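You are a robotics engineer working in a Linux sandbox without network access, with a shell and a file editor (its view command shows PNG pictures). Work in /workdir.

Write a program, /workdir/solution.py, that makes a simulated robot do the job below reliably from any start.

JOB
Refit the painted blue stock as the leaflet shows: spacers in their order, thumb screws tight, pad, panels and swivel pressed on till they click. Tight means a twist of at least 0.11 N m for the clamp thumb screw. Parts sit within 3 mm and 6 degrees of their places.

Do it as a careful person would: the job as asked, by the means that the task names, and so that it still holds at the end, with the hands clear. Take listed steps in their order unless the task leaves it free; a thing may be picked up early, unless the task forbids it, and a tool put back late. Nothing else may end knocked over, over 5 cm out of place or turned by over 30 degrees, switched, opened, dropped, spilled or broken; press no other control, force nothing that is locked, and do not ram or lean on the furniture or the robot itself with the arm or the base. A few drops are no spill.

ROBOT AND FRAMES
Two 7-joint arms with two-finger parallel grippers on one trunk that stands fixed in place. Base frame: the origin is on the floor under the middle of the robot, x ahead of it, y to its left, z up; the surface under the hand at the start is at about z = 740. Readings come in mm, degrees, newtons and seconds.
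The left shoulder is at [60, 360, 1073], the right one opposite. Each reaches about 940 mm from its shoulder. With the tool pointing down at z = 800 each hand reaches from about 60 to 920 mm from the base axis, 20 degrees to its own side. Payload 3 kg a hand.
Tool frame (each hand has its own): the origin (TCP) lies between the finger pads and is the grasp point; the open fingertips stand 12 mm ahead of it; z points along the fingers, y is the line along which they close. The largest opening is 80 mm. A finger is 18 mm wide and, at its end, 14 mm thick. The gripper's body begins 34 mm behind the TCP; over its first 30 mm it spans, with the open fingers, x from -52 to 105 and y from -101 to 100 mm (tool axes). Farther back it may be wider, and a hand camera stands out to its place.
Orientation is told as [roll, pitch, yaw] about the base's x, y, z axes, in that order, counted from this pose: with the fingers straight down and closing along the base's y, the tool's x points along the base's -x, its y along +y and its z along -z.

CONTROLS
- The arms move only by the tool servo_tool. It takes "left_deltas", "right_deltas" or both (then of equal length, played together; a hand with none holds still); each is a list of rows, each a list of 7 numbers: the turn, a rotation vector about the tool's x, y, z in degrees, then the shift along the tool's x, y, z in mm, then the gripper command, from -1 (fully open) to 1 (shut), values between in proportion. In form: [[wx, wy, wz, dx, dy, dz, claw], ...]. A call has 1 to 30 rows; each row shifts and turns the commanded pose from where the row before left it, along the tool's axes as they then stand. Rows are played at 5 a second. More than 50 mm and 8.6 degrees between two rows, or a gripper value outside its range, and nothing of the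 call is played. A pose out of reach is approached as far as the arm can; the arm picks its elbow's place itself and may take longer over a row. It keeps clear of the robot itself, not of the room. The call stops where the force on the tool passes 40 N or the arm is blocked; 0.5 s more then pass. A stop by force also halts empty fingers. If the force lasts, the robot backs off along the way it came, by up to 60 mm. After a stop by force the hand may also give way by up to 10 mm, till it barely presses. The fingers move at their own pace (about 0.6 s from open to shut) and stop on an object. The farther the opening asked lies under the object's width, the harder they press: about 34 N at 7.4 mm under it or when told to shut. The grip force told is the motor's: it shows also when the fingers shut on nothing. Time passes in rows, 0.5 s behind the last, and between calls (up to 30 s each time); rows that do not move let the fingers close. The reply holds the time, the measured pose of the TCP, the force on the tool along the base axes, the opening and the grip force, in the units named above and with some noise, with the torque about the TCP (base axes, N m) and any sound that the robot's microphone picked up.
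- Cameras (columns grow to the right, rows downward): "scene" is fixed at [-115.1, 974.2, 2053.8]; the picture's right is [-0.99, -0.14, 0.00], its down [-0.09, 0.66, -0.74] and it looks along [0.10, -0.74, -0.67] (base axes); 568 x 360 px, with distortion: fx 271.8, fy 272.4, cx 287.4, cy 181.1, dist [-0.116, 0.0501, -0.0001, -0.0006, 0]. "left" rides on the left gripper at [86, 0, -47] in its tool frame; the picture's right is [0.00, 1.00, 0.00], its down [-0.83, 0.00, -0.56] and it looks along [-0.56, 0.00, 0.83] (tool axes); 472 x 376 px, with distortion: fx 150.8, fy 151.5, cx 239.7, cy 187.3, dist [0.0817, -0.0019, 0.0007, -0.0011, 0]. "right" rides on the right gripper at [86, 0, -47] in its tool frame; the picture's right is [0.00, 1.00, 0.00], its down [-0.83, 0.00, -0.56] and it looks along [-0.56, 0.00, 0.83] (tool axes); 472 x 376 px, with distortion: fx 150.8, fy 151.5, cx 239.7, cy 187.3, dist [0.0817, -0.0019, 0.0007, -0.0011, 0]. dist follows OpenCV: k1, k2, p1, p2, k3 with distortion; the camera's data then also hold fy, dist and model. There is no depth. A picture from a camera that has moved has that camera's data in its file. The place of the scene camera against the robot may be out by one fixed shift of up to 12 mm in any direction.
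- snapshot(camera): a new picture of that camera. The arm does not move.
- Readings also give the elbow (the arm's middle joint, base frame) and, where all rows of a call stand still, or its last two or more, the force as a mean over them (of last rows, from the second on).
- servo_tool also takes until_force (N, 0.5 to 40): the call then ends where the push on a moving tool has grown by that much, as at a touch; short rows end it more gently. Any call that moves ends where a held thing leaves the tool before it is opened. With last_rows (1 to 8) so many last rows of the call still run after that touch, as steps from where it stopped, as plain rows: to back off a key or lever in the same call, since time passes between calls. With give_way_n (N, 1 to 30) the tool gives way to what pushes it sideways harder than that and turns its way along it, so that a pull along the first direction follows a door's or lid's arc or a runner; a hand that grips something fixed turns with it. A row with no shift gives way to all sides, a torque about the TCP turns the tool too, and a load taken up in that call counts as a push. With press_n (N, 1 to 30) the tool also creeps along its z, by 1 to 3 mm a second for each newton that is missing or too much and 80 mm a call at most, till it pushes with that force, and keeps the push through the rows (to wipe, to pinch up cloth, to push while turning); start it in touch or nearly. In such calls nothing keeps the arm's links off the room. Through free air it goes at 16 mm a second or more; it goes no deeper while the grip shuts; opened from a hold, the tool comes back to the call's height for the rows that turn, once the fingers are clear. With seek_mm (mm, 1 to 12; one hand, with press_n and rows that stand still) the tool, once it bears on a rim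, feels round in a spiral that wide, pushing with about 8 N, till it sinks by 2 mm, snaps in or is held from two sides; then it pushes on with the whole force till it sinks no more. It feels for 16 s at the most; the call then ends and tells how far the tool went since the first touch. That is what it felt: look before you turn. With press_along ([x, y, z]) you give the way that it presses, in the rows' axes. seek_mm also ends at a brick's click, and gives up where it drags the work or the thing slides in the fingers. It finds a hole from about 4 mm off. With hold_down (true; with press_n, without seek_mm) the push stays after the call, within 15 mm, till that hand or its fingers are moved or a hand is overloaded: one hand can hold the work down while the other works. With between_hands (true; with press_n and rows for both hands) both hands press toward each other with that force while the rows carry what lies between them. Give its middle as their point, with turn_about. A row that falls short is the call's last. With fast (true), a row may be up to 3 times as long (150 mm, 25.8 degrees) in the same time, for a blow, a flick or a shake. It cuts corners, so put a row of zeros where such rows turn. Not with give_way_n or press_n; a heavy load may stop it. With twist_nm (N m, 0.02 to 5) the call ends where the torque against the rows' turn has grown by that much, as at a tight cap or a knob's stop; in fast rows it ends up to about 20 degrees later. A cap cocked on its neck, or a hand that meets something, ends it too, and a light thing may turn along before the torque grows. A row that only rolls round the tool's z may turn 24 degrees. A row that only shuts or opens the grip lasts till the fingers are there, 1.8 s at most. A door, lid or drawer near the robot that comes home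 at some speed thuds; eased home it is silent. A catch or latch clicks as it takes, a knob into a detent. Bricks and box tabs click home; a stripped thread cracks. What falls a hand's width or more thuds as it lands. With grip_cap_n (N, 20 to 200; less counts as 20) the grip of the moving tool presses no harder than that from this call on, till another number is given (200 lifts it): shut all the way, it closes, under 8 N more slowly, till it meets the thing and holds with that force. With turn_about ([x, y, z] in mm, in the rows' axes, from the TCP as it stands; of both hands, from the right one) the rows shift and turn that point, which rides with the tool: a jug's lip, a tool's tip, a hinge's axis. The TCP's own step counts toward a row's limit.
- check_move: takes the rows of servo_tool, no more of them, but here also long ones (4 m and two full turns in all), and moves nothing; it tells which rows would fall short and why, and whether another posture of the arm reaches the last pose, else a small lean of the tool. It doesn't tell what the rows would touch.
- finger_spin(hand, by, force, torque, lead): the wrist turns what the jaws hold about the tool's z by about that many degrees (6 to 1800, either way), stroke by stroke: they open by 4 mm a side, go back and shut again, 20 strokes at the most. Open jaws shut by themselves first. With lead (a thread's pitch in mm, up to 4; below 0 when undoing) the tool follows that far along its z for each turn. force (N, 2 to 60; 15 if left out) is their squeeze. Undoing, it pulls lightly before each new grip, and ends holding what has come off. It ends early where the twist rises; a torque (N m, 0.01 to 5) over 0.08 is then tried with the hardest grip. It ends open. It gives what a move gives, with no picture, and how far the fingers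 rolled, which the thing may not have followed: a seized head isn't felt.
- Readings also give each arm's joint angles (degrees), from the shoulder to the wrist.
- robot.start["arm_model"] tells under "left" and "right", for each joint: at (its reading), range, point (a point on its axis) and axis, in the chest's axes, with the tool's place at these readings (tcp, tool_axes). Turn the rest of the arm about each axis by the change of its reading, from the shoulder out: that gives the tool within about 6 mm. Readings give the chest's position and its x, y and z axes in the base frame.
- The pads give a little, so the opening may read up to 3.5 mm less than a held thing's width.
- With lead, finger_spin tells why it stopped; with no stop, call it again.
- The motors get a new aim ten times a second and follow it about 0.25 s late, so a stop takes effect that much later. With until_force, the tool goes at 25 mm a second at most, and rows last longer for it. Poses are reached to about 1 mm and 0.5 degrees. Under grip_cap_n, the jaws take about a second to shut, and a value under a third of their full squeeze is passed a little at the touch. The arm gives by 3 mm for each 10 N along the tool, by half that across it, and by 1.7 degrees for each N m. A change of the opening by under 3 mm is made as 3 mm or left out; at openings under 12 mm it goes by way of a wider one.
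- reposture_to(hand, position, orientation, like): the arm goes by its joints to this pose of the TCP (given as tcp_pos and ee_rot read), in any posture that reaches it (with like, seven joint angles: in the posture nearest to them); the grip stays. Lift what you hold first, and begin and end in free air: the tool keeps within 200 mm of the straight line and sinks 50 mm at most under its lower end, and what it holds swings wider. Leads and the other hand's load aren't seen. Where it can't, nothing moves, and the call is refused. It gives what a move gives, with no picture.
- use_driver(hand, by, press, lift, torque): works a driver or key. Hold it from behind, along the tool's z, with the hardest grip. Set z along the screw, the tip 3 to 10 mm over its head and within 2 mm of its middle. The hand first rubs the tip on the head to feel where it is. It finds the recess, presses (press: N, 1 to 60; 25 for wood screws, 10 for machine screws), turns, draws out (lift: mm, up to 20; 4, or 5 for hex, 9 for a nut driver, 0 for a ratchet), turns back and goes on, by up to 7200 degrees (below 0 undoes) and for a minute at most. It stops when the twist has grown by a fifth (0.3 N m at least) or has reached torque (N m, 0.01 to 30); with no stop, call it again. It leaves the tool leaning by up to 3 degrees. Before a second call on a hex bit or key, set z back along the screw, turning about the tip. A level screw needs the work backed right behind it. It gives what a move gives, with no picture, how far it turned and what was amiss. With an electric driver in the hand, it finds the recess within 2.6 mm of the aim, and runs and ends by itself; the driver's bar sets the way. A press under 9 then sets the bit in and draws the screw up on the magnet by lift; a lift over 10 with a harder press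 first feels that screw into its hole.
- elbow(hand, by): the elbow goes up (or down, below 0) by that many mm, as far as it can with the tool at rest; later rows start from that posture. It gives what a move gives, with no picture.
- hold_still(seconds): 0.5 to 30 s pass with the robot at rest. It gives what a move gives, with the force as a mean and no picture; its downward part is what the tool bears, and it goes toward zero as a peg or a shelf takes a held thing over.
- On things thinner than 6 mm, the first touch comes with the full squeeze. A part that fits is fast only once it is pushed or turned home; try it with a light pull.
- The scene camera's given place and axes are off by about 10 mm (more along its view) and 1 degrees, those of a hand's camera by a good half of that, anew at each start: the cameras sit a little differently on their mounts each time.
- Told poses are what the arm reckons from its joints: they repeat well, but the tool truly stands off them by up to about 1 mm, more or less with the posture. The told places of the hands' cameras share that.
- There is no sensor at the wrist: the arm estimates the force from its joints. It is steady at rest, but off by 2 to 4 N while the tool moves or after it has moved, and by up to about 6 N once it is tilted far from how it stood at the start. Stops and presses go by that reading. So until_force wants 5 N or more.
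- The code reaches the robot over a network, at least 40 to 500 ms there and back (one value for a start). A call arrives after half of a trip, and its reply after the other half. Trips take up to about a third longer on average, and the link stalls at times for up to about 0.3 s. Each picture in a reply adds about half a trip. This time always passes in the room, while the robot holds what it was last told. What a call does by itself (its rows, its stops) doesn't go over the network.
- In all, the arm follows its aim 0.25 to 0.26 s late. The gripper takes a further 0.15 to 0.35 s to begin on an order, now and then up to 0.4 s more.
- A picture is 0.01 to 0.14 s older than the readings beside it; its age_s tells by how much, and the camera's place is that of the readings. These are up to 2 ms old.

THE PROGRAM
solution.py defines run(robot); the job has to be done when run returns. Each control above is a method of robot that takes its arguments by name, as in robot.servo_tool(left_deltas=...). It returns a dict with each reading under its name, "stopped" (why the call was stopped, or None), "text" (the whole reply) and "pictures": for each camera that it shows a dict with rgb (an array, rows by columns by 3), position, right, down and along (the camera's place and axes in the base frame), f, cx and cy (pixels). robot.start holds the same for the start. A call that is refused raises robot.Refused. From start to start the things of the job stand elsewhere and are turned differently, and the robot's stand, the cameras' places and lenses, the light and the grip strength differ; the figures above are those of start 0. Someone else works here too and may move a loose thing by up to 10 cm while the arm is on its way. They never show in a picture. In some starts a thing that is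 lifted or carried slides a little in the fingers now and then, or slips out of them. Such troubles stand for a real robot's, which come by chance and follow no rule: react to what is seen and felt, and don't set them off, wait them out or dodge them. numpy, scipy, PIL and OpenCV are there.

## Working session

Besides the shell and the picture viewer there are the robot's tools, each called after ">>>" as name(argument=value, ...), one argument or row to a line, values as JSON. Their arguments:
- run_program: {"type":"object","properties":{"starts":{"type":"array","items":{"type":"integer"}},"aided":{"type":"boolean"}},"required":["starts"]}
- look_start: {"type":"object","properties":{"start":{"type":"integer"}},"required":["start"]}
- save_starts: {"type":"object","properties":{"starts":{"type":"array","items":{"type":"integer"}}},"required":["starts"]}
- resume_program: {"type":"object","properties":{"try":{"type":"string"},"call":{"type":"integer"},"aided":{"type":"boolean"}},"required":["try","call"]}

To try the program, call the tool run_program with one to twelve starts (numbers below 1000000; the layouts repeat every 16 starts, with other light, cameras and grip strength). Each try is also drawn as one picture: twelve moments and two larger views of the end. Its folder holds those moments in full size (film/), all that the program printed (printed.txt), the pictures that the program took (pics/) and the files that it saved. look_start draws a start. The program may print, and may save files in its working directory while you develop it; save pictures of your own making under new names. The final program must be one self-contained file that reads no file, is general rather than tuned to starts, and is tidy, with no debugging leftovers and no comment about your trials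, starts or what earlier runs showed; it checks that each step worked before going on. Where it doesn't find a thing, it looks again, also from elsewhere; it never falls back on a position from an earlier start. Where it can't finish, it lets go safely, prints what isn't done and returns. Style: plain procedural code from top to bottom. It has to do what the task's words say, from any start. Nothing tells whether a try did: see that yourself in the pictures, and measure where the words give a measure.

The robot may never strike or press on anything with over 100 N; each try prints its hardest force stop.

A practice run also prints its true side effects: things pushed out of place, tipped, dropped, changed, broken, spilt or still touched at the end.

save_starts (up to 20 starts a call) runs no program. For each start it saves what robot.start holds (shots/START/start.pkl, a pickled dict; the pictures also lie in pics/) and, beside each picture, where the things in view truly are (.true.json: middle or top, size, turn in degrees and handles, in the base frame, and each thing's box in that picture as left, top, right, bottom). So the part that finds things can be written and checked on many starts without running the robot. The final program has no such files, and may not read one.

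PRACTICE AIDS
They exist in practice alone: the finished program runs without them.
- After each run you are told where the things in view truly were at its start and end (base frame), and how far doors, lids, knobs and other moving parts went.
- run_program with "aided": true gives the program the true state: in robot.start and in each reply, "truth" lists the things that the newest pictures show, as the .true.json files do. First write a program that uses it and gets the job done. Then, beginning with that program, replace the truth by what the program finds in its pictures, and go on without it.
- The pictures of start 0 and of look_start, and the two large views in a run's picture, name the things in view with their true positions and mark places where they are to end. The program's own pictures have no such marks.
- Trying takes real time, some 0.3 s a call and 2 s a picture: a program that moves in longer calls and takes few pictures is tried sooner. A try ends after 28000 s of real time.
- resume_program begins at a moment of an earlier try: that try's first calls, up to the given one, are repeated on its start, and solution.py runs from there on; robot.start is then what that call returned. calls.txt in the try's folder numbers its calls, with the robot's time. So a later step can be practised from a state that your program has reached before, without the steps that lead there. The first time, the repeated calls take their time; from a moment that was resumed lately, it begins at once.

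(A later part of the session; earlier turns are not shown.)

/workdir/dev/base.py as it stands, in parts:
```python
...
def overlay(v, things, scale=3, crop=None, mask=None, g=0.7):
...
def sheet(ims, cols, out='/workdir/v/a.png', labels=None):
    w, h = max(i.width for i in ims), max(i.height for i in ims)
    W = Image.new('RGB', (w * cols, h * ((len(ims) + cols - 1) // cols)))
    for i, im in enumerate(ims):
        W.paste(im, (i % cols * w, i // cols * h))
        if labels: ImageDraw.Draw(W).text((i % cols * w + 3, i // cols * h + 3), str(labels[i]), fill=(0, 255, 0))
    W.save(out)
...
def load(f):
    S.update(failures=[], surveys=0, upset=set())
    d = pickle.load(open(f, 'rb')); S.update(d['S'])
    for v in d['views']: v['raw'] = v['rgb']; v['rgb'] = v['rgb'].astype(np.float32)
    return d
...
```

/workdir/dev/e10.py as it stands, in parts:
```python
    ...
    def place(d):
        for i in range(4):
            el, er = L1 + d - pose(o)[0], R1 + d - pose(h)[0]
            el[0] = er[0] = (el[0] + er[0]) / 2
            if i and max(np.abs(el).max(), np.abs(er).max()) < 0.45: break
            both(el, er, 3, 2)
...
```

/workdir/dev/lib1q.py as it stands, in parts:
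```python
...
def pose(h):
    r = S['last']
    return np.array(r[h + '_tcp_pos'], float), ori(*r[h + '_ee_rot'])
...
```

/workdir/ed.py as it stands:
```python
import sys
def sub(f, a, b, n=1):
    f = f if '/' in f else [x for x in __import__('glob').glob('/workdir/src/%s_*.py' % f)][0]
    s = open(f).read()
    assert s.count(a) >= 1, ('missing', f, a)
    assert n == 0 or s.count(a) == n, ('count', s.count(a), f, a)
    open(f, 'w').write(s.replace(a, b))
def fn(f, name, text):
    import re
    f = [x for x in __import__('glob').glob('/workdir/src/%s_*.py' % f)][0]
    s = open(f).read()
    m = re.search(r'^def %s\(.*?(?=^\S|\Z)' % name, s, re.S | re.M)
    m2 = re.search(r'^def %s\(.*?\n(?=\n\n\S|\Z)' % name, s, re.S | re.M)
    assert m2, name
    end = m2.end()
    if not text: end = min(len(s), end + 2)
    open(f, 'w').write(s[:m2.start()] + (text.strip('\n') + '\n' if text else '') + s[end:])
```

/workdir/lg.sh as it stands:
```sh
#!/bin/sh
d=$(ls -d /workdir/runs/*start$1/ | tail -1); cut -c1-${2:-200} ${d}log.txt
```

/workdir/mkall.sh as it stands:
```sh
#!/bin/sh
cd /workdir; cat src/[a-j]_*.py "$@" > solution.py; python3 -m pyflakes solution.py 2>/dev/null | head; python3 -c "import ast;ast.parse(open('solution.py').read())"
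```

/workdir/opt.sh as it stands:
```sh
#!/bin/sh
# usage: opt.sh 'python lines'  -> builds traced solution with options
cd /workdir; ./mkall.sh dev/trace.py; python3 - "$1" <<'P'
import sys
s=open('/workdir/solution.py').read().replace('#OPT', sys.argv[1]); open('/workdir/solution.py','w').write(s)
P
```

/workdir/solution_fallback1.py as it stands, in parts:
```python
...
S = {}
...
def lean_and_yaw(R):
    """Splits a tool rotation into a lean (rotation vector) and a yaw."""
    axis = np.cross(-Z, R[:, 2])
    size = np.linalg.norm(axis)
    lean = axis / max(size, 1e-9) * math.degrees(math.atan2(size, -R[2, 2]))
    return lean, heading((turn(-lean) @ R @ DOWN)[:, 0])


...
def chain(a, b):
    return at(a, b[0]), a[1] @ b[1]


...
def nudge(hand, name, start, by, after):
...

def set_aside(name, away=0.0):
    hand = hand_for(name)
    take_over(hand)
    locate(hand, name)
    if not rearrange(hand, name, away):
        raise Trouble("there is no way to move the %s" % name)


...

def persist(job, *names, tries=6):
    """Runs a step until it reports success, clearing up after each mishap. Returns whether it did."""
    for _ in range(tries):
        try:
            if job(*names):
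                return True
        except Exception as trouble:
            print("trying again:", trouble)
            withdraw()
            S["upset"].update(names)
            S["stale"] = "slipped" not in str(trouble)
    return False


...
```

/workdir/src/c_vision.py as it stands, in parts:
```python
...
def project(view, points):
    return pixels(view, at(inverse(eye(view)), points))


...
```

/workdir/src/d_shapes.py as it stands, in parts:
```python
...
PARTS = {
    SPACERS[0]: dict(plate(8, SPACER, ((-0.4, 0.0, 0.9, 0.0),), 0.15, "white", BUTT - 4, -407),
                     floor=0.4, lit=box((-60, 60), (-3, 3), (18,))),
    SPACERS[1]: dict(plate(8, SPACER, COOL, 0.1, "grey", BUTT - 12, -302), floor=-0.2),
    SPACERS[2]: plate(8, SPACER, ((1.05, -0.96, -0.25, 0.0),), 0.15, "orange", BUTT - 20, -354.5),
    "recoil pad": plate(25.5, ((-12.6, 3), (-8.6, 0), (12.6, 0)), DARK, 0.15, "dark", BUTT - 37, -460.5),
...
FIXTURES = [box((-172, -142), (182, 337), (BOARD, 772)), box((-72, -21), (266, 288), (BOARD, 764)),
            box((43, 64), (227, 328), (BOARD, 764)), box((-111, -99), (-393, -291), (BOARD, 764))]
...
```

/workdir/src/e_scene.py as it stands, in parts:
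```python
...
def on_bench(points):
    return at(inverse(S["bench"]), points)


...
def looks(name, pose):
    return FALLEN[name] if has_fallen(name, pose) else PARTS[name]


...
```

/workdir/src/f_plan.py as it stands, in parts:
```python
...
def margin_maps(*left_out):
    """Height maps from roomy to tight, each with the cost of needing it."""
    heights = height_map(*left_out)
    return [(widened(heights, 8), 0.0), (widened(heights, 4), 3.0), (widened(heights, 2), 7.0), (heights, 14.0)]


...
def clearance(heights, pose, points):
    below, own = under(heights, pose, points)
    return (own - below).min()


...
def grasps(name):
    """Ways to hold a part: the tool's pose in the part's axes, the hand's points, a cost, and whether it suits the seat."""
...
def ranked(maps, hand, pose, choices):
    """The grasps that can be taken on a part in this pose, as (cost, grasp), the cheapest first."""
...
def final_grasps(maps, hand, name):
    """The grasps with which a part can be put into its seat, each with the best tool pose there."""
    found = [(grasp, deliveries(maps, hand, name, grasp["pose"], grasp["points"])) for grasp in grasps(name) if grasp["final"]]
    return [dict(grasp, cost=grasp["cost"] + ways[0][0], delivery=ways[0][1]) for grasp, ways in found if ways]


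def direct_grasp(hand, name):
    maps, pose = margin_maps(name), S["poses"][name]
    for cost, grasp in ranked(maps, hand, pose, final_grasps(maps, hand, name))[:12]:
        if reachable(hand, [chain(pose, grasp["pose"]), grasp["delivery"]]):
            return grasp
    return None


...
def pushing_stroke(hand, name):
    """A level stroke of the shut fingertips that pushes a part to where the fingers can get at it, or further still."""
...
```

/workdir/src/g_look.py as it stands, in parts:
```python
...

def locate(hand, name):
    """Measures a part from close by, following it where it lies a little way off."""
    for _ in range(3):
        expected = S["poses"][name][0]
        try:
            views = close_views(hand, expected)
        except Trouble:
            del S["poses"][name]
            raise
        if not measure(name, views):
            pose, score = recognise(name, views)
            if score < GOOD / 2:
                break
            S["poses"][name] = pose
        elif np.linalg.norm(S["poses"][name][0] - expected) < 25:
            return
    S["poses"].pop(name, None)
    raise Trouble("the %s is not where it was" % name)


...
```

```bash
cd /workdir && grep -v "score -\?0.[01]\|SHORT\|  far " runs/069_start48/log.txt | grep "rubber\|TROUBLE\|INJ\|shut on" | cut -c1-200 | sed -n '/PART rubber/,$p' | head -40; echo; grep -v "score -\?0.[01]\|SHORT\|  far " runs/069_start50/log.txt | sed -n '/PART swivel/,$p' | cut -c1-200 | head -70
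```

```text
1045  1658 PART rubber panel real 916
1069  1681    fit rubber panel score 0.64 at [-92.  254.2 759.4] yaw 12.4 tilt 24.2 | err [-0.7  1.3 -0.7] true yaw 103.0 tilt 25 pics [162]
1070  1681   pick left rubber panel cost 22.6 lean [ 1.9 -0.6] yaw -78 at [ 0.   9.5 15.7] cant 0
1077  1694     shut on 54.5 miss [-0.2 -0.3  0.5] F [-2.6 -0.9  3.5] J [-8.9, 28.2, 8.5, 131.1, -16.3, 20.9, -63.7]
1081  1695   INJECTED SLIP rubber panel near [-92.4 256.2 845.5]
1081  1699 TROUBLE <run_path>.Trouble: the rubber panel has slipped ['f', 'refit', 'bring', 'drop_in', 'travel', 'check_grip']
1083  1701 PART rubber panel real 934
1083  1701   recover rubber panel
1095  1711    fit rubber panel score 0.62 at [-93.2 255.3 759.8] yaw 12.3 tilt 25.0 | err [-0.9  1.4 -0.3] true yaw 103.0 tilt 25 pics [166]
1095  1711    fit rubber panel score 0.62 at [-93.2 255.3 759.8] yaw 12.3 tilt 25.0 | err [-0.9  1.4 -0.3] true yaw 103.0 tilt 25 pics [166]
1095  1711    fit rubber panel score 0.23 at [-92.3 250.3 770.8] yaw -167.6 tilt 155.7 | err [-0.4 -1.9  6.9] true yaw 103.0 tilt 25 pics [166]
1119  1732    fit rubber panel score 0.67 at [-93.1 255.2 759.8] yaw 12.4 tilt 24.3 | err [-0.9  1.3 -0.3] true yaw 103.0 tilt 25 pics [172]
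1120  1732   pick left rubber panel cost 23.5 lean [-5.3 -2.5] yaw -78 at [ 0.  -5.  17.2] cant 0
1123  1740 TROUBLE <run_path>.Trouble: the fingers did not get down beside the rubber panel ['f', 'refit', 'bring', 'fetch', 'f', 'pick', 'approach']
1125  1743 PART rubber panel real 954
1154  1774   recover rubber panel
1168  1790    fit rubber panel score 0.63 at [-93.1 255.2 759.9] yaw 12.3 tilt 24.7 | err [-0.8  1.3 -0.2] true yaw 103.0 tilt 25 pics [183]
1168  1790    fit rubber panel score 0.63 at [-93.1 255.2 759.9] yaw 12.3 tilt 24.7 | err [-0.8  1.3 -0.2] true yaw 103.0 tilt 25 pics [183]
1168  1790    fit rubber panel score 0.24 at [-92.2 250.3 770.9] yaw -167.7 tilt 155.9 | err [-0.3 -2.   7. ] true yaw 103.0 tilt 25 pics [183]
1192  1810    fit rubber panel score 0.65 at [-93.  255.3 759.2] yaw 12.1 tilt 25.2 | err [-0.7  1.4 -0.9] true yaw 103.0 tilt 25 pics [189]
1193  1810   pick left rubber panel cost 22.6 lean [ 2.9 -1. ] yaw -78 at [ 0.   9.5 15.7] cant 0
1196  1818 TROUBLE <run_path>.Trouble: the fingers did not get down beside the rubber panel ['f', 'refit', 'bring', 'fetch', 'f', 'pick', 'approach']
1198  1821 PART rubber panel real 986
1227  1848   recover rubber panel
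1241  1862    fit rubber panel score 0.66 at [-93.2 255.1 759.7] yaw 12.3 tilt 24.4 | err [-0.9  1.2 -0.3] true yaw 103.0 tilt 25 pics [200]
1241  1862    fit rubber panel score 0.66 at [-93.2 255.1 759.7] yaw 12.3 tilt 24.4 | err [-0.9  1.2 -0.3] true yaw 103.0 tilt 25 pics [200]
1241  1862    fit rubber panel score 0.25 at [-92.3 250.2 770.8] yaw -167.6 tilt 156.2 | err [-0.4 -2.   6.8] true yaw 103.0 tilt 25 pics [200]
1265  1883    fit rubber panel score 0.66 at [-93.2 255.3 759.6] yaw 12.3 tilt 24.5 | err [-1.   1.4 -0.5] true yaw 103.0 tilt 25 pics [206]
1266  1883   pick left rubber panel cost 23.5 lean [-5.  -2.7] yaw -78 at [ 0.  -5.  17.2] cant 0
1269  1890 TROUBLE <run_path>.Trouble: the fingers did not get down beside the rubber panel ['f', 'refit', 'bring', 'fetch', 'f', 'pick', 'approach']
1271  1894 PART rubber panel real 1018
1300  1922   recover rubber panel
1313  1936    fit rubber panel score 0.64 at [-93.1 255.2 759.7] yaw 12.3 tilt 25.0 | err [-0.9  1.3 -0.4] true yaw 103.0 tilt 25 pics [217]
1313  1936    fit rubber panel score 0.64 at [-93.1 255.2 759.7] yaw 12.3 tilt 25.0 | err [-0.9  1.3 -0.4] true yaw 103.0 tilt 25 pics [217]
1313  1936    fit rubber panel score 0.24 at [-92.3 250.2 770.7] yaw -167.6 tilt 155.6 | err [-0.3 -2.   6.8] true yaw 103.0 tilt 25 pics [217]
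1337  1959    fit rubber panel score 0.63 at [-93.1 255.4 760. ] yaw 12.3 tilt 25.2 | err [-0.8  1.4 -0.1] true yaw 103.0 tilt 25 pics [223]
1338  1959   pick left rubber panel cost 22.6 lean [ 2.8 -0.7] yaw -78 at [ 0.   9.5 15.7] cant 0
1341  1967 TROUBLE <run_path>.Trouble: the fingers did not get down beside the rubber panel ['f', 'refit', 'bring', 'fetch', 'f', 'pick', 'approach']
1343  1970 PART rubber panel real 1054
1372  1999   recover rubber panel

1657  2187 PART swivel real 1314
1669  2195    stock [ -0.2   1.6 784.9] yaw -0.6 err [-0.3  1.2 -0.1] yaw -1.0
1681  2203    fit swivel score 0.42 at [-156.1  202.6  779.7] yaw 89.8 tilt 0.1 | err [0.2 0.5 1.4] true yaw 0.0 tilt 0 pics [284]
1682  2203   pick left swivel cost 0.0 lean [ 0.1 -0. ] yaw 11 at [0.  0.  8.5] cant 0
1690  2212     shut on 12.6 miss [ 0.   0.2 -0.5] F [ 1.4 -0.6 -0.6] J [-3.7, 15.8, 4.3, 152.7, -6.0, 11.7, 17.0]
1691  2214    picked w 12.6
1695  2215   INJECTED SLIP swivel near [-83.3  67.9 864.2]
1695  2219 TROUBLE <run_path>.Trouble: the swivel has slipped ['f', 'refit', 'bring', 'drop_in', 'travel', 'check_grip']
1697  2220 PART swivel real 1330
1697  2220   recover swivel
1709  2228    fit swivel score 0.52 at [-132.9  102.6  760.1] yaw 134.7 tilt 89.9 | err [0.2 0.5 1.1] true yaw -45.0 tilt 90 pics [288]
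1722  2247    fit swivel score 0.42 at [-132.7  102.5  759.9] yaw 132.3 tilt 90.7 | err [0.3 0.4 0.8] true yaw -45.0 tilt 90 pics [291]
1722  2247    fit swivel score 0.43 at [-132.7  102.5  759.9] yaw 132.3 tilt 90.8 | err [0.3 0.4 0.8] true yaw -45.0 tilt 90 pics [291]
1725  2259   nudge swivel from [-120.    80.   767.9] (array([ 0., -7.,  0.]), -135.12036666234238) by [-35.3  35.4   0. ]
1734  2284      feel left [-35.3  35.4   0. ] went -0.2 at [-119.5   80.2  769.7] F [1.2 0.3 2.5] stop
1749  2295    fit swivel score 0.47 at [-145.6  106.7  760. ] yaw -29.7 tilt 90.8 | err [ 0.4 -0.1  0.9] true yaw -34.0 tilt 90 pics [295]
1752  2307   carry swivel to [  30.8 -143.2  810. ] yaw -91
1752  2307   pick left swivel cost 4.0 lean [ -6.2 -10.8] yaw -124 at [-11.5   0.   -8.5] cant None
1757  2319     shut on 11.8 miss [0.4 0.2 0.9] F [-0.1  0.9  1. ] J [0.3, 23.0, 14.6, 152.9, 16.7, -7.6, -127.1]
1758  2319       STOP stopped in row 3 (left hand): the held thing left the tool; the commanded pose is now the measured one
1758  2320 TROUBLE <run_path>.Trouble: the swivel has slipped ['f', 'refit', 'f', 'recover', 'rearrange', 'f', 'carry', 'f', 'pick', 'check_grip']
1760  2323 PART swivel real 1408
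1760  2323   recover swivel
1772  2334    fit swivel score 0.39 at [-141.5  104.4  759.8] yaw 145.8 tilt 89.8 | err [ 0.4 -0.4  0.8] true yaw -34.0 tilt 90 pics [299]
1772  2334    fit swivel score 0.40 at [-141.5  104.4  759.8] yaw 145.7 tilt 89.8 | err [ 0.4 -0.4  0.8] true yaw -34.0 tilt 90 pics [299]
1776  2349   carry swivel to [  30.8 -143.2  810. ] yaw -91
1776  2349   pick left swivel cost 3.5 lean [13.2 -6.9] yaw -125 at [-9.  -2.9 -8. ] cant None
1785  2362     shut on 12.3 miss [ 0.3  0.2 -0.1] F [ 0.  -0.7  0.8] J [4.7, 22.8, 6.5, 142.3, -58.2, 20.1, -58.6]
1786  2364    picked w 12.3
1786  2364   pass_on left taker at [ 0.  0. 22.] z [-0.4  0.  -0.9] to [  30.8 -143.2  810. ]
1788  2365       STOP stopped in row 1 (left hand): the held thing left the tool; the commanded pose is now the measured one
1788  2366 TROUBLE <run_path>.Trouble: the swivel has slipped ['f', 'refit', 'f', 'recover', 'rearrange', 'f', 'carry', 'f', 'pass_on', 'travel', 'check_grip']
1790  2367 PART swivel real 1431
1790  2367   recover swivel
1802  2377    fit swivel score 0.46 at [-102.4   67.1  759.9] yaw 148.2 tilt 90.2 | err [-0.1  1.6  0.9] true yaw 144.0 tilt 90 pics [303]
1816  2395    fit swivel score 0.40 at [-102.4   66.9  759.9] yaw 124.2 tilt 88.8 | err [-0.   1.4  1. ] true yaw 144.0 tilt 90 pics [306]
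1816  2395    fit swivel score 0.40 at [-102.4   67.   759.9] yaw 124.2 tilt 88.7 | err [-0.1  1.4  1. ] true yaw 144.0 tilt 90 pics [306]
1818  2405   nudge swivel from [-82.   61.5 771. ] (array([ 0., -7.,  0.]), -30.120366662342356) by [-86.5  50.2   0. ]
1822  2427      feel left [-86.5  50.2   0. ] went 56.3 at [-131.    89.2  771.3] F [0.6 0.1 1.3] stop
1837  2438    fit swivel score 0.41 at [-147.2   92.5  758.6] yaw 146.9 tilt 88.8 | err [ 0.6  1.3 -0.3] true yaw 151.0 tilt 90 pics [310]
1837  2438    fit swivel score 0.41 at [-147.2   92.4  758.6] yaw 146.9 tilt 88.8 | err [ 0.6  1.3 -0.3] true yaw 151.0 tilt 90 pics [310]
1840  2447   carry swivel to [  30.8 -143.2  810. ] yaw -91
1840  2447   pick left swivel cost 4.0 lean [ 0.4 -1.9] yaw 61 at [-10.9   3.6  -8.5] cant None
1846  2461     shut on 12.3 miss [ 0.2 -0.4 -0.1] F [1.3 1.1 1.3] J [8.8, 21.6, 5.6, 148.1, -17.6, 9.0, 92.3]
1847  2462    picked w 12.3
1847  2462   pass_on left taker at [ 0.  0. 22.] z [ 0.  0. -1.] to [  30.8 -143.2  810. ]
1854  2480     shut on 35.0 miss [-0.5  0.1  0.3] F [-1.5  1.3 -1.5] J [30.0, 4.9, 2.1, 133.4, 72.1, 38.7, -134.2]
1859  2493   passed [-18.9, -17.5, -0.9, 149.0, -0.5, 48.4, -19.4] [30.0, 4.9, 2.1, 133.4, 72.2, 38.5, -134.2]
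1865  2499    inhand swivel shift [0. 0. 0.] turn [0. 0. 0.] w 34.2 at [  30.9 -143.4  831.4] yaw 179.3 tilt 0.3 | err [1.5 0.2 3.1] true yaw -102.0 tilt 8 pic 314
1867  2503      feel right [ -0.   -0.  -13.5] went 9.8 at [  31.3 -143.   833.7] F [ 0.5 -0.1  1.9] stop
1868  2503       heard: snap
1868  2504      press right 12 at [  32.3 -143.5  833.7] F [-0.8 -1.2  9.9]
1886  2526    fit swivel score 0.48 at [  30.4 -143.6  810.2] yaw 166.3 tilt 0.4 | err [ 0.  -0.1  0.9] true yaw -103.0 tilt 0 pics [315]
1886  2526    fit swivel score 0.25 at [  30.5 -143.5  810.5] yaw -79.9 tilt 0.2 | err [0.1 0.  1.2] true yaw -103.0 tilt 0 pics [315]
1898  2541    stock [ -0.6   1.2 785.1] yaw -0.8 err [-0.7  0.8  0.1] yaw -1.0
1910  2548    stock [ -0.6   0.7 785.5] yaw -0.9 err [-0.6  0.3  0.5] yaw -1.0
1910  2548    fit swivel score 0.44 at [  30.9 -143.3  810.2] yaw -13.0 tilt 1.5 | err [0.4 0.3 0.9] true yaw -103.0 tilt 0 pics [321]
1910  2548   home swivel
1911  2550 END real 1552
1912  2550 FINAL white spacer [ 0.2  0.5 -1. ] yaw 90.0 tilt 90
1912  2550 FINAL grey spacer [ 0.3  0.5 -1. ] yaw 90.0 tilt 90
1912  2550 FINAL orange spacer [ 0.5  0.5 -1. ] yaw 90.0 tilt 90
1912  2550 FINAL recoil pad [-0.2 -0.5  0. ] yaw 90.0 tilt 90
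1912  2550 FINAL cheek rest [-1.4 -0.2  0. ] yaw 1.0 tilt 1
1912  2550 FINAL first thumb screw [-0.7  0.  -0.2] yaw 135.0 tilt 0
1912  2550 FINAL second thumb screw [-0.3  0.  -0.2] yaw 227.0 tilt 0
1912  2550 FINAL rubber panel [-0.7  0.  -0.1] yaw 180.0 tilt 0
1912  2550 FINAL carbon panel [-0.5 -0.1  0.4] yaw 0.0 tilt 0
1912  2550 FINAL swivel [ 0.2  0.9 -1.2] yaw -12.0 tilt 0
```

```bash
cd /workdir && sed -n '/^1120 /,/^1125 /p;/^1193 /,/^1198 /p;/^1372 /,/^1480 /p' runs/069_start48/log.txt | grep -v "far \|score 0.[012]" | cut -c1-250 | head -30; sed -n '1121,1124p' runs/069_start48/calls.txt | cut -c1-400; sed -n '1072,1077p' runs/069_start48/calls.txt | cut -c1-300
```

```text
1120  1732   pick left rubber panel cost 23.5 lean [-5.3 -2.5] yaw -78 at [ 0.  -5.  17.2] cant 0
1123  1740 TROUBLE <run_path>.Trouble: the fingers did not get down beside the rubber panel ['f', 'refit', 'bring', 'fetch', 'f', 'pick', 'approach']
1125  1743 PART rubber panel real 954
1193  1810   pick left rubber panel cost 22.6 lean [ 2.9 -1. ] yaw -78 at [ 0.   9.5 15.7] cant 0
1196  1818 TROUBLE <run_path>.Trouble: the fingers did not get down beside the rubber panel ['f', 'refit', 'bring', 'fetch', 'f', 'pick', 'approach']
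1198  1821 PART rubber panel real 986
1372  1999    leaflet [186. -20.   0.] 2.8 score 0.61
1372  1999   recover rubber panel
1385  2011    fit rubber panel score 0.65 at [-93.  255.1 760.1] yaw 12.3 tilt 24.5 | err [-0.8  1.2 -0. ] true yaw 103.0 tilt 25 pics [234]
1385  2011    fit rubber panel score 0.65 at [-93.  255.1 760.1] yaw 12.3 tilt 24.5 | err [-0.8  1.2 -0. ] true yaw 103.0 tilt 25 pics [234]
1397  2023    stock [  0.    2.5 784.2] yaw -0.8 err [-0.8  2.1 -0.8] yaw -1.0
1409  2032    fit rubber panel score 0.63 at [-93.1 255.3 759.8] yaw 12.2 tilt 25.1 | err [-0.9  1.4 -0.3] true yaw 103.0 tilt 25 pics [240]
1410  2032   pick left rubber panel cost 22.6 lean [ 2.8 -0.8] yaw -78 at [ 0.   9.5 15.7] cant 0
1416  2044     shut on 54.1 miss [ 0.2 -0.1  0.3] F [-2.9  0.1  0. ] J [-25.3, 30.7, 23.1, 129.7, -35.6, 25.1, -50.0]
1417  2046    picked w 54.1
1423  2052    inhand rubber panel shift [-0.1 -0.  -1.6] turn [ 0.3  0.3 -0. ] w 56.8 at [ 24.7 101.1 825.1] yaw -1.3 tilt 0.7 | err [0.3 2.6 0.2] true yaw 89.0 tilt 1 pic 244
1425  2056      feel left [ -0.   -0.  -13.5] went 9.3 at [ 25.4 109.8 819.9] F [-3.2  0.3  0.8] stop
1432  2067      feel left [ -0.  -0. -16.] went 9.7 at [ 25.5 100.7 829.5] F [-4.2 -1.4  0.6] stop
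1433  2068      press left 14 at [ 26.  100.7 829.3] F [-6.4  0.6 14.7]
1434  2068       heard: snap
1434  2069      press left 22 at [ 25.6 100.9 828.1] F [-8.5  2.3 19.9]
1447  2082    stock [ -0.    2.4 784.3] yaw -0.8 err [-0.8  2.1 -0.7] yaw -1.0
1447  2082    fit rubber panel score 0.75 at [ 25.1 100.5 803.8] yaw -1.3 tilt 1.8 | err [-0.3  1.  -0.1] true yaw 89.0 tilt 0 pics [245]
1447  2082   home rubber panel
1447  2082 PART carbon panel real 1114
1459  2093    stock [  0.5   1.5 784.5] yaw -0.9 err [-0.3  1.2 -0.5] yaw -1.0
1472  2105    fit carbon panel score 0.63 at [ 70.1 279.2 763.2] yaw 76.6 tilt 6.1 | err [-0.7  1.6 -0.2] true yaw 167.0 tilt 5 pics [251]
1473  2105   pick left carbon panel cost 5.0 lean [4.  4.6] yaw -13 at [  0.  -30.   11.5] cant 0
1478  2115     shut on 31.4 miss [ 0.4 -0.2  0.1] F [-2.4 -0.6  0.7] J [-6.7, 56.0, 9.5, 76.9, -15.2, 53.1, -4.4]
1479  2116    picked w 31.4
1121 1737.4 s servo_tool
1122 1737.6 s snapshot
1123 1740.0 s servo_tool
1124 1742.3 s servo_tool
1072 1686.9 s snapshot
1073 1689.4 s servo_tool
1074 1690.3 s servo_tool
1075 1691.2 s servo_tool
1076 1692.1 s servo_tool
1077 1693.7 s servo_tool
```

```bash
cd /workdir && cat > /tmp/t3.py <<'E'
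exec(open('/workdir/dev/base.py').read())
reachable=lambda h,p: True
d=load('/workdir/runs/069_start48/fit172.pkl'); name=d['name']; pose=S['poses'][name]=d['result'][0]
maps=margin_maps(name)
r=ranked(maps,'left',pose,final_grasps(maps,'left',name))
for c,g in r[:6]:
    P=chain(pose,g['pose']); print('%.1f %.1f'%(c,g['cost']), g['pose'][0], g['jaws'], g['cant'], lean_and_yaw(P[1]), [round(float(clearance(m,P,g['points'])),1) for m,_ in maps], on_bench(P[0]))
r=ranked(maps,'left',pose,grasps(name))
for c,g in r[:4]:
    P=chain(pose,g['pose']); print('any %.1f %.1f'%(c,g['cost']), g['pose'][0], g['jaws'], g['cant'], lean_and_yaw(P[1]), [round(float(clearance(m,P,g['points'])),1) for m,_ in maps])
ims=[]
for v in d['views']:
    im = overlay(v, [(looks(name,pose), pose)]+[(dict(pieces=[f]),S['bench']) for f in FIXTURES[:2]], scale=3)
    uv = project(v,[pose[0]])[0]*3
    ims.append(im.crop((int(uv[0]-230),int(uv[1]-230),int(uv[0]+230),int(uv[1]+230))))
sheet(ims,3)
E
python3 /tmp/t3.py
```

```text
38.0 23.5 [ 0.  -5.  17.2] 70.5 0 (array([-5.35, -2.54,  0.  ]), -77.71340169417364) [-13.0, -13.0, -13.0, 1.4] [-90.89 243.82 773.46]
39.0 24.5 [ 0.   10.   15.46] 64.5 0 (array([-5.35, -2.54,  0.  ]), -77.71340169417364) [-8.4, -8.4, -8.4, 1.4] [-94.12 257.84 778.04]
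44.8 30.6 [ 0.   10.3  17.54] 64.5 0 (array([ 1.98, -0.94,  0.  ]), -77.62529935928623) [-5.8, -5.8, -5.4, 2.5] [-94.04 257.26 780.05]
47.0 32.5 [ 0.  -5.  17.2] 64.5 0 (array([-5.35, -2.54,  0.  ]), -77.71340169417364) [-13.0, -13.0, 0.3, 1.4] [-90.89 243.82 773.46]
47.0 32.5 [ 0.  11.  17.2] 64.5 0 (array([-5.35, -2.54,  0.  ]), -77.71340169417364) [-6.4, -6.4, -6.4, 1.3] [-94.21 258.03 780.03]
any 29.2 13.5 [ 0.   -6.59 13.41] 70.5 0 (array([-20.01,  -5.7 ,   0.  ]), -77.89213598424598) [-18.7, -18.7, -18.7, 0.9]
any 31.2 22.5 [ 0.   -6.59 13.41] 64.5 0 (array([-20.01,  -5.7 ,   0.  ]), -77.89213598424598) [-18.6, -11.4, 1.0, 1.0]
any 31.4 23.2 [ 0.   -5.56 15.17] 64.5 0 (array([-12.68,  -4.13,   0.  ]), -77.80208768682046) [-15.9, -12.2, 2.6, 2.6]
any 33.0 13.5 [ 0.   -6.59 13.41] 70.5 0 (array([-20.01,  -5.7 ,   0.  ]), 102.10786401575403) [-18.7, -18.7, -18.7, 0.9]
```

View /workdir/v/a.png

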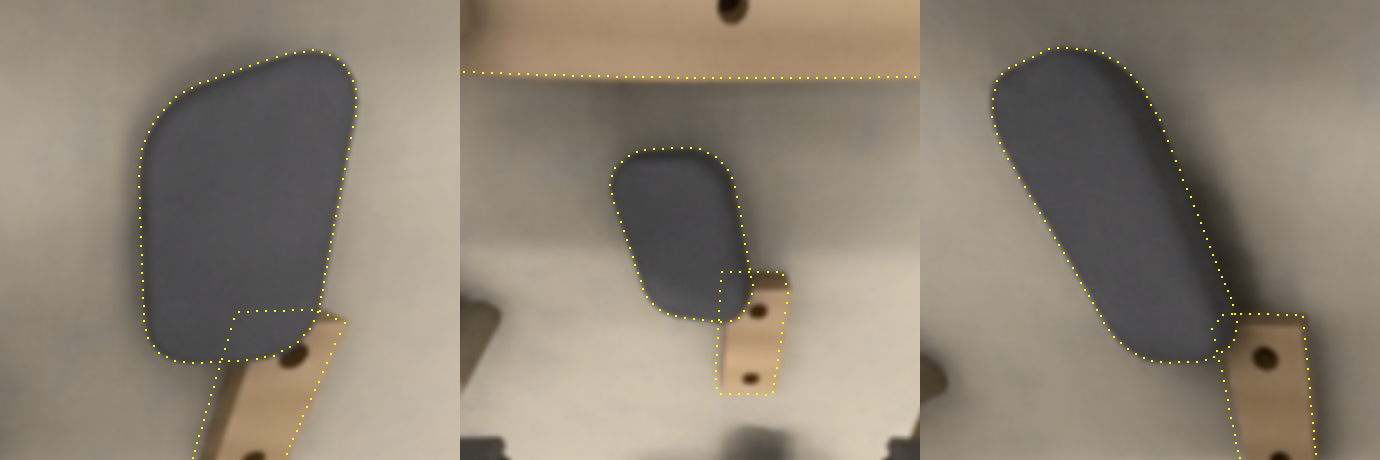

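```bash
cd /workdir && python3 - <<'E'
from ed import *
sub('h', '''def set_aside(name, away=0.0):''', '''def push_clear(hand, name):
    """Pushes a stray part that the fingers have missed twice to a roomier place. Returns whether it did."""
    missed = sum(np.linalg.norm(p - S["poses"][name][0]) < 45 for p, _ in S["failures"])
    stroke = missed > 1 and "home" not in PARTS[name] and pushing_stroke(hand, name)
    if stroke:
        S["failures"].clear()
        nudge(hand, name, *stroke)
    return bool(stroke)


def set_aside(name, away=0.0):''')
sub('h', '''        locate(hand, name)
        grasp = direct_grasp(hand, name)
''', '''        locate(hand, name)
        if push_clear(hand, name):
            continue
        grasp = direct_grasp(hand, name)
''')
sub('j', 'def persist(job, *names, tries=6):', 'def persist(job, *names, tries=10):')
E
cat >> /tmp/t3.py <<'E'
t=time.time(); s=pushing_stroke('left',name); print(time.time()-t, s and (on_bench(s[0][0]), lean_and_yaw(s[0][1]), s[1]))
E
python3 /tmp/t3.py | tail -1; grep -v "score -\?0.[01]\|SHORT\|  far " runs/069_start51/log.txt | sed -n '/PART carbon/,$p' | grep -v "stock \[\|FINAL" | cut -c1-190 | head -90
```

```text
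8.64784836769104 (array([-101.56,  285.9 ,  774.86]), (array([ 0., -0.,  0.]), -75.20140804559416), array([ 12.77, -48.34,   0.  ]))
1378  1978 PART carbon panel real 1130
1403  1999 TROUBLE <run_path>.Trouble: the carbon panel is not where it was ['f', 'refit', 'bring', 'fetch', 'locate']
1405  2003 PART carbon panel real 1141
1405  2003   survey
1434  2029    leaflet [ 170. -108.    0.] 3.1 score 0.54
1434  2029   recover carbon panel
1447  2050 TROUBLE <run_path>.Trouble: the carbon panel is not where it was ['f', 'refit', 'f', 'recover', 'locate']
1449  2057 PART carbon panel real 1173
1449  2057   survey
1478  2087    leaflet [ 170. -112.    0.] 4.6 score 0.54
1478  2087   recover carbon panel
1489  2105    fit carbon panel score 0.47 at [140.1  57.6 747.4] yaw 5.6 tilt 27.3 | err [-1.6 -1.  -0.1] true yaw -85.0 tilt 29 pics [257]
1489  2105    fit carbon panel score 0.26 at [140.3  59.1 754.2] yaw 8.6 tilt 34.0 | err [-1.3  0.3  6.7] true yaw -85.0 tilt 29 pics [257]
1489  2105    fit carbon panel score 0.34 at [142.3  57.4 752.4] yaw -174.9 tilt 174.8 | err [ 0.3 -1.3  3.8] true yaw -85.0 tilt 29 pics [257]
1515  2131    fit carbon panel score 0.48 at [140.3  57.3 747.3] yaw 5.6 tilt 26.2 | err [-1.3 -1.4 -0.1] true yaw -85.0 tilt 29 pics [262]
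1516  2131   nudge carbon panel from [138.6 -17.  768.6] (array([-12.,   7.,   0.]), 14.052171159806422) by [-0.1 90.   0. ]
1521  2155      feel left [-0.1 90.   0. ] went 89.7 at [140.   72.7 768.8] F [-0.1 -1.3 -0.6] 
1539  2170    fit carbon panel score 0.51 at [139.1 139.9 748.2] yaw -0.1 tilt 26.5 | err [-0.6 -0.7  0.8] true yaw -89.0 tilt 29 pics [266]
1540  2170   nudge carbon panel from [147.5 140.3 778.2] (array([ 0., -0.,  0.]), -177.6275905764186) by [-18.   -0.7 -10. ]
1546  2186      feel left [-18.   -0.7 -10. ] went 19.7 at [129.6 139.8 770. ] F [0.2 0.2 1.5] 
1564  2206    fit carbon panel score 0.60 at [136.4 139.9 748.1] yaw 0.2 tilt 0.9 | err [-0.5 -0.8  0.7] true yaw -90.0 tilt 0 pics [270]
1565  2206   pick left carbon panel cost 25.7 lean [-0.1  6.1] yaw -90 at [ 0.5 30.  15.5] cant 7
1570  2216     shut on 31.1 miss [-0.1 -0.1  0. ] F [0.8 0.2 0.3] J [4.2, 57.8, 10.2, 74.7, -9.2, 54.3, -73.7]
1571  2218    picked w 31.1
1575  2219   INJECTED SLIP carbon panel near [ 86.2  86.6 856.8]
1575  2223 TROUBLE <run_path>.Trouble: the carbon panel has slipped ['f', 'refit', 'bring', 'drop_in', 'travel', 'check_grip']
1577  2225 PART carbon panel real 1264
1577  2225   recover carbon panel
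1604  2254    fit carbon panel score 0.58 at [144.2 103.4 748.5] yaw -10.7 tilt 24.6 | err [-0.5 -0.3  1.1] true yaw -101.0 tilt 28 pics [277]
1604  2254    fit carbon panel score 0.58 at [144.2 103.4 748.5] yaw -10.7 tilt 24.6 | err [-0.5 -0.3  1.1] true yaw -101.0 tilt 28 pics [277]
1604  2254    fit carbon panel score 0.22 at [148.8 102.5 759. ] yaw 169.3 tilt 156.1 | err [ 3.6 -1.1 10.5] true yaw -101.0 tilt 28 pics [277]
1630  2276    fit carbon panel score 0.54 at [144.2 103.2 748.2] yaw -10.7 tilt 25.0 | err [-0.5 -0.5  0.8] true yaw -101.0 tilt 28 pics [283]
1631  2276   nudge carbon panel from [142.2  26.4 767. ] (array([ 0.,  7., -0.]), 14.05217115980642) by [-0. 50.  0.]
1640  2298      feel left [-0. 50.  0.] went 50.6 at [141.3  77.  767.8] F [0.5 0.  0.7] 
1657  2312    fit carbon panel score 0.63 at [153.3 143.  747.9] yaw -20.8 tilt 26.2 | err [-0.4 -0.8  0.4] true yaw -111.0 tilt 29 pics [287]
1658  2312   nudge carbon panel from [161.3 140.2 778.2] (array([ 0., -0.,  0.]), -19.44504121087402) by [-17.   6. -10.]
1665  2324      feel left [-17.   6. -10.] went 19.3 at [144.9 145.9 769.7] F [ 1.1 -0.9  1.7] 
1683  2338    fit carbon panel score 0.66 at [151.2 143.8 748.9] yaw -20.7 tilt 1.1 | err [-0.8 -0.8  1.5] true yaw -111.0 tilt 0 pics [291]
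1684  2338   pick left carbon panel cost 14.6 lean [-20.5   8.8] yaw 69 at [ 0.  31.5 15.2] cant 0
1692  2353     shut on 31.1 miss [-0.4 -0.3  0.1] F [-0.2 -0.1 -0.7] J [7.5, 64.2, -1.2, 62.6, 25.2, 62.4, 62.7]
1693  2354    picked w 31.1
1699  2364    inhand carbon panel shift [-1.5 -1.3  0.1] turn [-0.1 -0.4 -0.6] w 31.1 at [ 22.1 -49.  823.4] yaw 179.5 tilt 0.5 | err [-0.7  0.2 -0. ] true yaw 89.0 tilt 1 pic 295
1701  2368      feel left [ -0.   -0.  -13.5] went 9.5 at [ 23.6 -77.7 821.5] F [-0.6  0.5  1.2] stop
1711  2383      feel left [ -0.  -0. -16.] went 9.7 at [ 23.4 -47.4 826.7] F [0.9 0.2 2.2] stop
1712  2384      press left 14 at [ 23.6 -47.5 826.6] F [-3.3  3.2 13.1]
1713  2385      press left 22 at [ 23.6 -47.5 826.5] F [-4.6  5.3 21.7]
1714  2386      press left 26 at [ 23.6 -47.5 826.4] F [-6.1  6.2 25.3]
1715  2386       heard: snap
1715  2386       STOP stopped in row 3 (left hand): the force on the tool passed its limit at 40 N (the readings are from after the stop); the commanded pose is now the mea
1715  2388      press left 30 at [ 24.4 -47.  825.7] F [ 0.4 -0.4  2.8]
1728  2398    fit carbon panel score 0.72 at [ 23.3 -47.6 803.3] yaw -0.8 tilt 2.5 | err [-0.6 -0.4 -1.1] true yaw 89.0 tilt 0 pics [296]
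1728  2398   home carbon panel
1728  2398 PART swivel real 1353
1752  2419    fit swivel score 0.45 at [-155.4  202.9  779.1] yaw 90.2 tilt 0.8 | err [-0.3 -1.   0.7] true yaw 0.0 tilt 0 pics [302]
1753  2419   pick left swivel cost 0.0 lean [-0.   0.8] yaw 11 at [0.  0.  8.5] cant 0
1761  2429     shut on 12.6 miss [-0.2  0.  -0.3] F [ 0.8 -0.3 -0.5] J [18.3, 17.2, -2.1, 149.6, 3.0, 14.0, 24.9]
1762  2431    picked w 12.6
1765  2432       heard: thud
1766  2432   INJECTED SLIP swivel near [-84.1  67.3 866.2]
1766  2436 TROUBLE <run_path>.Trouble: the swivel has slipped ['f', 'refit', 'bring', 'drop_in', 'travel', 'check_grip']
1768  2438 PART swivel real 1371
1768  2438   recover swivel
1784  2454 TROUBLE <run_path>.Trouble: the swivel is not where it was ['f', 'refit', 'f', 'recover', 'locate']
1786  2470 PART swivel real 1397
1786  2470   survey
1815  2495    leaflet [ 174. -104.    0.] 3.1 score 0.62
1815  2495   recover swivel
1828  2517 TROUBLE <run_path>.Trouble: the swivel is not where it was ['f', 'refit', 'f', 'recover', 'locate']
1830  2531 PART swivel real 1440
1830  2531   survey
1861  2561    leaflet [ 174. -104.    0.] 3.1 score 0.63
1861  2561   recover swivel
1873  2580 TROUBLE <run_path>.Trouble: the swivel is not where it was ['f', 'refit', 'f', 'recover', 'locate']
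1875  2597 PART swivel real 1489
1875  2597   survey
1904  2622    leaflet [ 174. -108.    0.] 3.1 score 0.61
1904  2622   recover swivel
1930  2673    fit swivel score 0.31 at [-94.9  89.4 768.1] yaw -120.1 tilt 1.9 | err [ 0.3 -1.4  1.8] true yaw -30.0 tilt 0 pics [339]
1956  2707    fit swivel score 0.39 at [-93.6  92.7 766.6] yaw -119.3 tilt 0.5 | err [1.5 1.7 0.3] true yaw -30.0 tilt 0 pics [345]
1957  2707   pick right swivel cost 1.9 lean [-1.9 -7.4] yaw 162 at [0.  0.  8.5] cant 0
1961  2716     shut on 12.6 miss [ 0.2 -0.   0.2] F [0.4 0.1 1.3] J [16.1, 54.9, 36.5, 93.3, -52.5, 46.1, -83.7]
1962  2717    picked w 12.6
1968  2724    inhand swivel shift [0. 0. 0.] turn [0. 0. 0.] w 12.6 at [  31.4 -142.1  830.6] yaw 179.0 tilt 0.1 | err [-0.3  0.1 -0.7] true yaw -93.0 tilt 0 pic 349
1970  2727      feel right [ -0.   -0.  -13.5] went 3.8 at [  31.2 -142.9  825.9] F [-0.4 -0.2  0.7] stop
1974  2732      feel right [ -0.   -0.  -13.5] went 2.7 at [  30.4 -141.7  827. ] F [-0.1  0.3  0.4] stop
1981  2739      feel right [ -0.   -0.  -13.5] went 2.9 at [  32.2 -141.9  826.8] F [ 0.2  0.4 -0.1] stop
1988  2747      feel right [ -0.   -0.  -13.5] went 11.6 at [  30.7 -143.2  818.1] F [-0.3 -1.6  3.6] 
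1989  2747       heard: snap
1989  2748      press right 12 at [  30.7 -143.2  817.6] F [-2.7 -3.7 12.4]
1990  2748       heard: pop
```

```bash
cd /workdir && sed -n '/^1988 /,$p' runs/069_start51/log.txt | grep -v "far " | cut -c1-190 | head -40; grep -l "heard: pop" runs/*/log.txt; grep -h "heard" runs/0[5-7]*/log.txt | awk '{$1="";$2="";print}' | sort | uniq -c
```

```text
1988  2747      feel right [ -0.   -0.  -13.5] went 11.6 at [  30.7 -143.2  818.1] F [-0.3 -1.6  3.6] 
1989  2747       heard: snap
1989  2748      press right 12 at [  30.7 -143.2  817.6] F [-2.7 -3.7 12.4]
1990  2748       heard: pop
2005  2763    stock [  1.1   2.5 784.2] yaw -1.0 err [ 0.3  1.7 -0.8] yaw -1.0
2005  2763    fit swivel score 0.51 at [  31.3 -141.6  810. ] yaw -2.6 tilt 1.0 | err [ 0.5  1.6 -0.3] true yaw -93.0 tilt 0 pics [350]
2005  2763   home swivel
2008  2772 END real 1601
2009  2772 FINAL white spacer [ 0.2  0.5 -1. ] yaw 90.0 tilt 90
2009  2772 FINAL grey spacer [-0.7  0.5 -1. ] yaw 90.0 tilt 90
2009  2772 FINAL orange spacer [-0.5  0.5 -1. ] yaw 90.0 tilt 90
2009  2772 FINAL recoil pad [-0.2 -0.5  0. ] yaw 90.0 tilt 90
2009  2772 FINAL cheek rest [-1.4  0.8  0. ] yaw 0.0 tilt 1
2009  2772 FINAL first thumb screw [-0.7  0.  -0.2] yaw -41.0 tilt 0
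2009  2772 FINAL second thumb screw [-0.3  0.  -0.2] yaw -74.0 tilt 0
2009  2772 FINAL rubber panel [ 0.3  0.  -0.1] yaw 0.0 tilt 0
2009  2772 FINAL carbon panel [-0.5 -0.1  0.4] yaw 180.0 tilt 0
2009  2772 FINAL swivel [ 0.2  0.9 -0.2] yaw -2.0 tilt 0
runs/069_start51/log.txt
      1   heard: pop
    124   heard: snap
      1   heard: thud
```

```bash
cd /workdir && sed -n '2003,2008p' runs/069_start51/calls.txt; ./opt.sh "RESUME=['069_start51/fit350']
def EXP():
    S['clicks']=0; S['fast'].discard('swivel'); spy('right','swivel'); press_on_top('right','swivel'); log('clicks',S['clicks']); spy('right','swivel')
"
```

```text
2003 2762.1 s servo_tool
2004 2763.2 s servo_tool
2005 2763.3 s snapshot
2006 2766.7 s servo_tool
2007 2770.6 s servo_tool
2008 2772.2 s servo_tool
```

>>> resume_program(
  try="069_start51",
  call=2005,
  aided=true,
)

```text
start 51: the program ran to its end; ended at 2775 s after 9 calls; force stops 1, the hardest at 40 N; side effects: none; picture: runs/073_start51/film.png
truly, at the start (base frame, mm): white butt spacer middle [635.0, -364.0, 771.0], turned 0.0 degrees; grey butt spacer middle [635.0, -259.0, 771.0], turned 0.0 degrees; orange butt spacer middle [635.0, -312.0, 771.0], turned 0.0 degrees; blue cheek rest middle [458.0, -405.0, 771.0], turned -170.0 degrees; black recoil pad middle [635.0, -418.0, 771.0], turned 0.0 degrees; clamp thumb screw middle [766.0, 186.0, 749.0], turned -37.0 degrees; clamp thumb screw middle [477.0, 54.0, 766.0], turned 89.0 degrees; carbon side panel middle [755.0, 100.0, 748.0], turned -87.0 degrees; rubber grip panel middle [563.0, 367.0, 762.0], turned -144.0 degrees; push button swivel middle [469.0, 245.0, 784.0], turned 0.0 degrees; blue butt stock middle [626.0, 43.0, 785.0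], turned -90.0 degrees; beige work board middle [580.0, -30.0, 764.0], turned -90.0 degrees
truly, at the end (base frame, mm): white butt spacer middle [625.0, -128.0, 784.0], turned -1.0 degrees; grey butt spacer middle [624.0, -136.0, 784.0], turned -1.0 degrees; orange butt spacer middle [624.0, -144.0, 784.0], turned -1.0 degrees; blue cheek rest middle [586.0, -30.0, 785.0], turned -91.0 degrees; black recoil pad middle [624.0, -162.0, 785.0], turned -1.0 degrees; clamp thumb screw middle [598.0, -70.0, 808.0], turned -165.0 degrees; clamp thumb screw middle [599.0, 8.0, 808.0], turned -132.0 degrees; carbon side panel middle [649.0, -5.0, 805.0], turned 89.0 degrees; rubber grip panel middle [652.0, 141.0, 806.0], turned -91.0 degrees; push button swivel middle [656.0, -101.0, 815.0], turned -93.0 degrees; blue butt stock middle [626.0, 43.0, 785.0], turned -91.0 degrees; beige work board middle [580.0, -29.0, 764.0], turned -90.0 degrees; stock leaflet middle [897.0, -57.0, 873.0], turned -87.0 degrees; brass rod guide middle [715.0, 495.0, 767.0], turned -90.0 degrees; patch tin middle [715.0, 590.0, 767.0], turned -90.0 degrees; yellow spout cap middle [810.0, 515.0, 772.0], turned -90.0 degrees
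```

```bash
cd /workdir && ./lg.sh 51 200
```

```text
   1  2763         spy [('push b', [30.7, -143.2, 816.0], -93.0, 0)]
   6  2772      feel right [ -0.  -0. -16.] went 11.9 at [  31.1 -141.6  848.4] F [-0.3  0.   2.1] stop
   7  2772       heard: snap
   7  2773      press right 14 at [  31.4 -141.7  847.1] F [-1.6 -2.  12.6]
   8  2775 clicks 1
   9  2775         spy [('push b', [30.7, -143.2, 815.0], -93.0, 0)]
```

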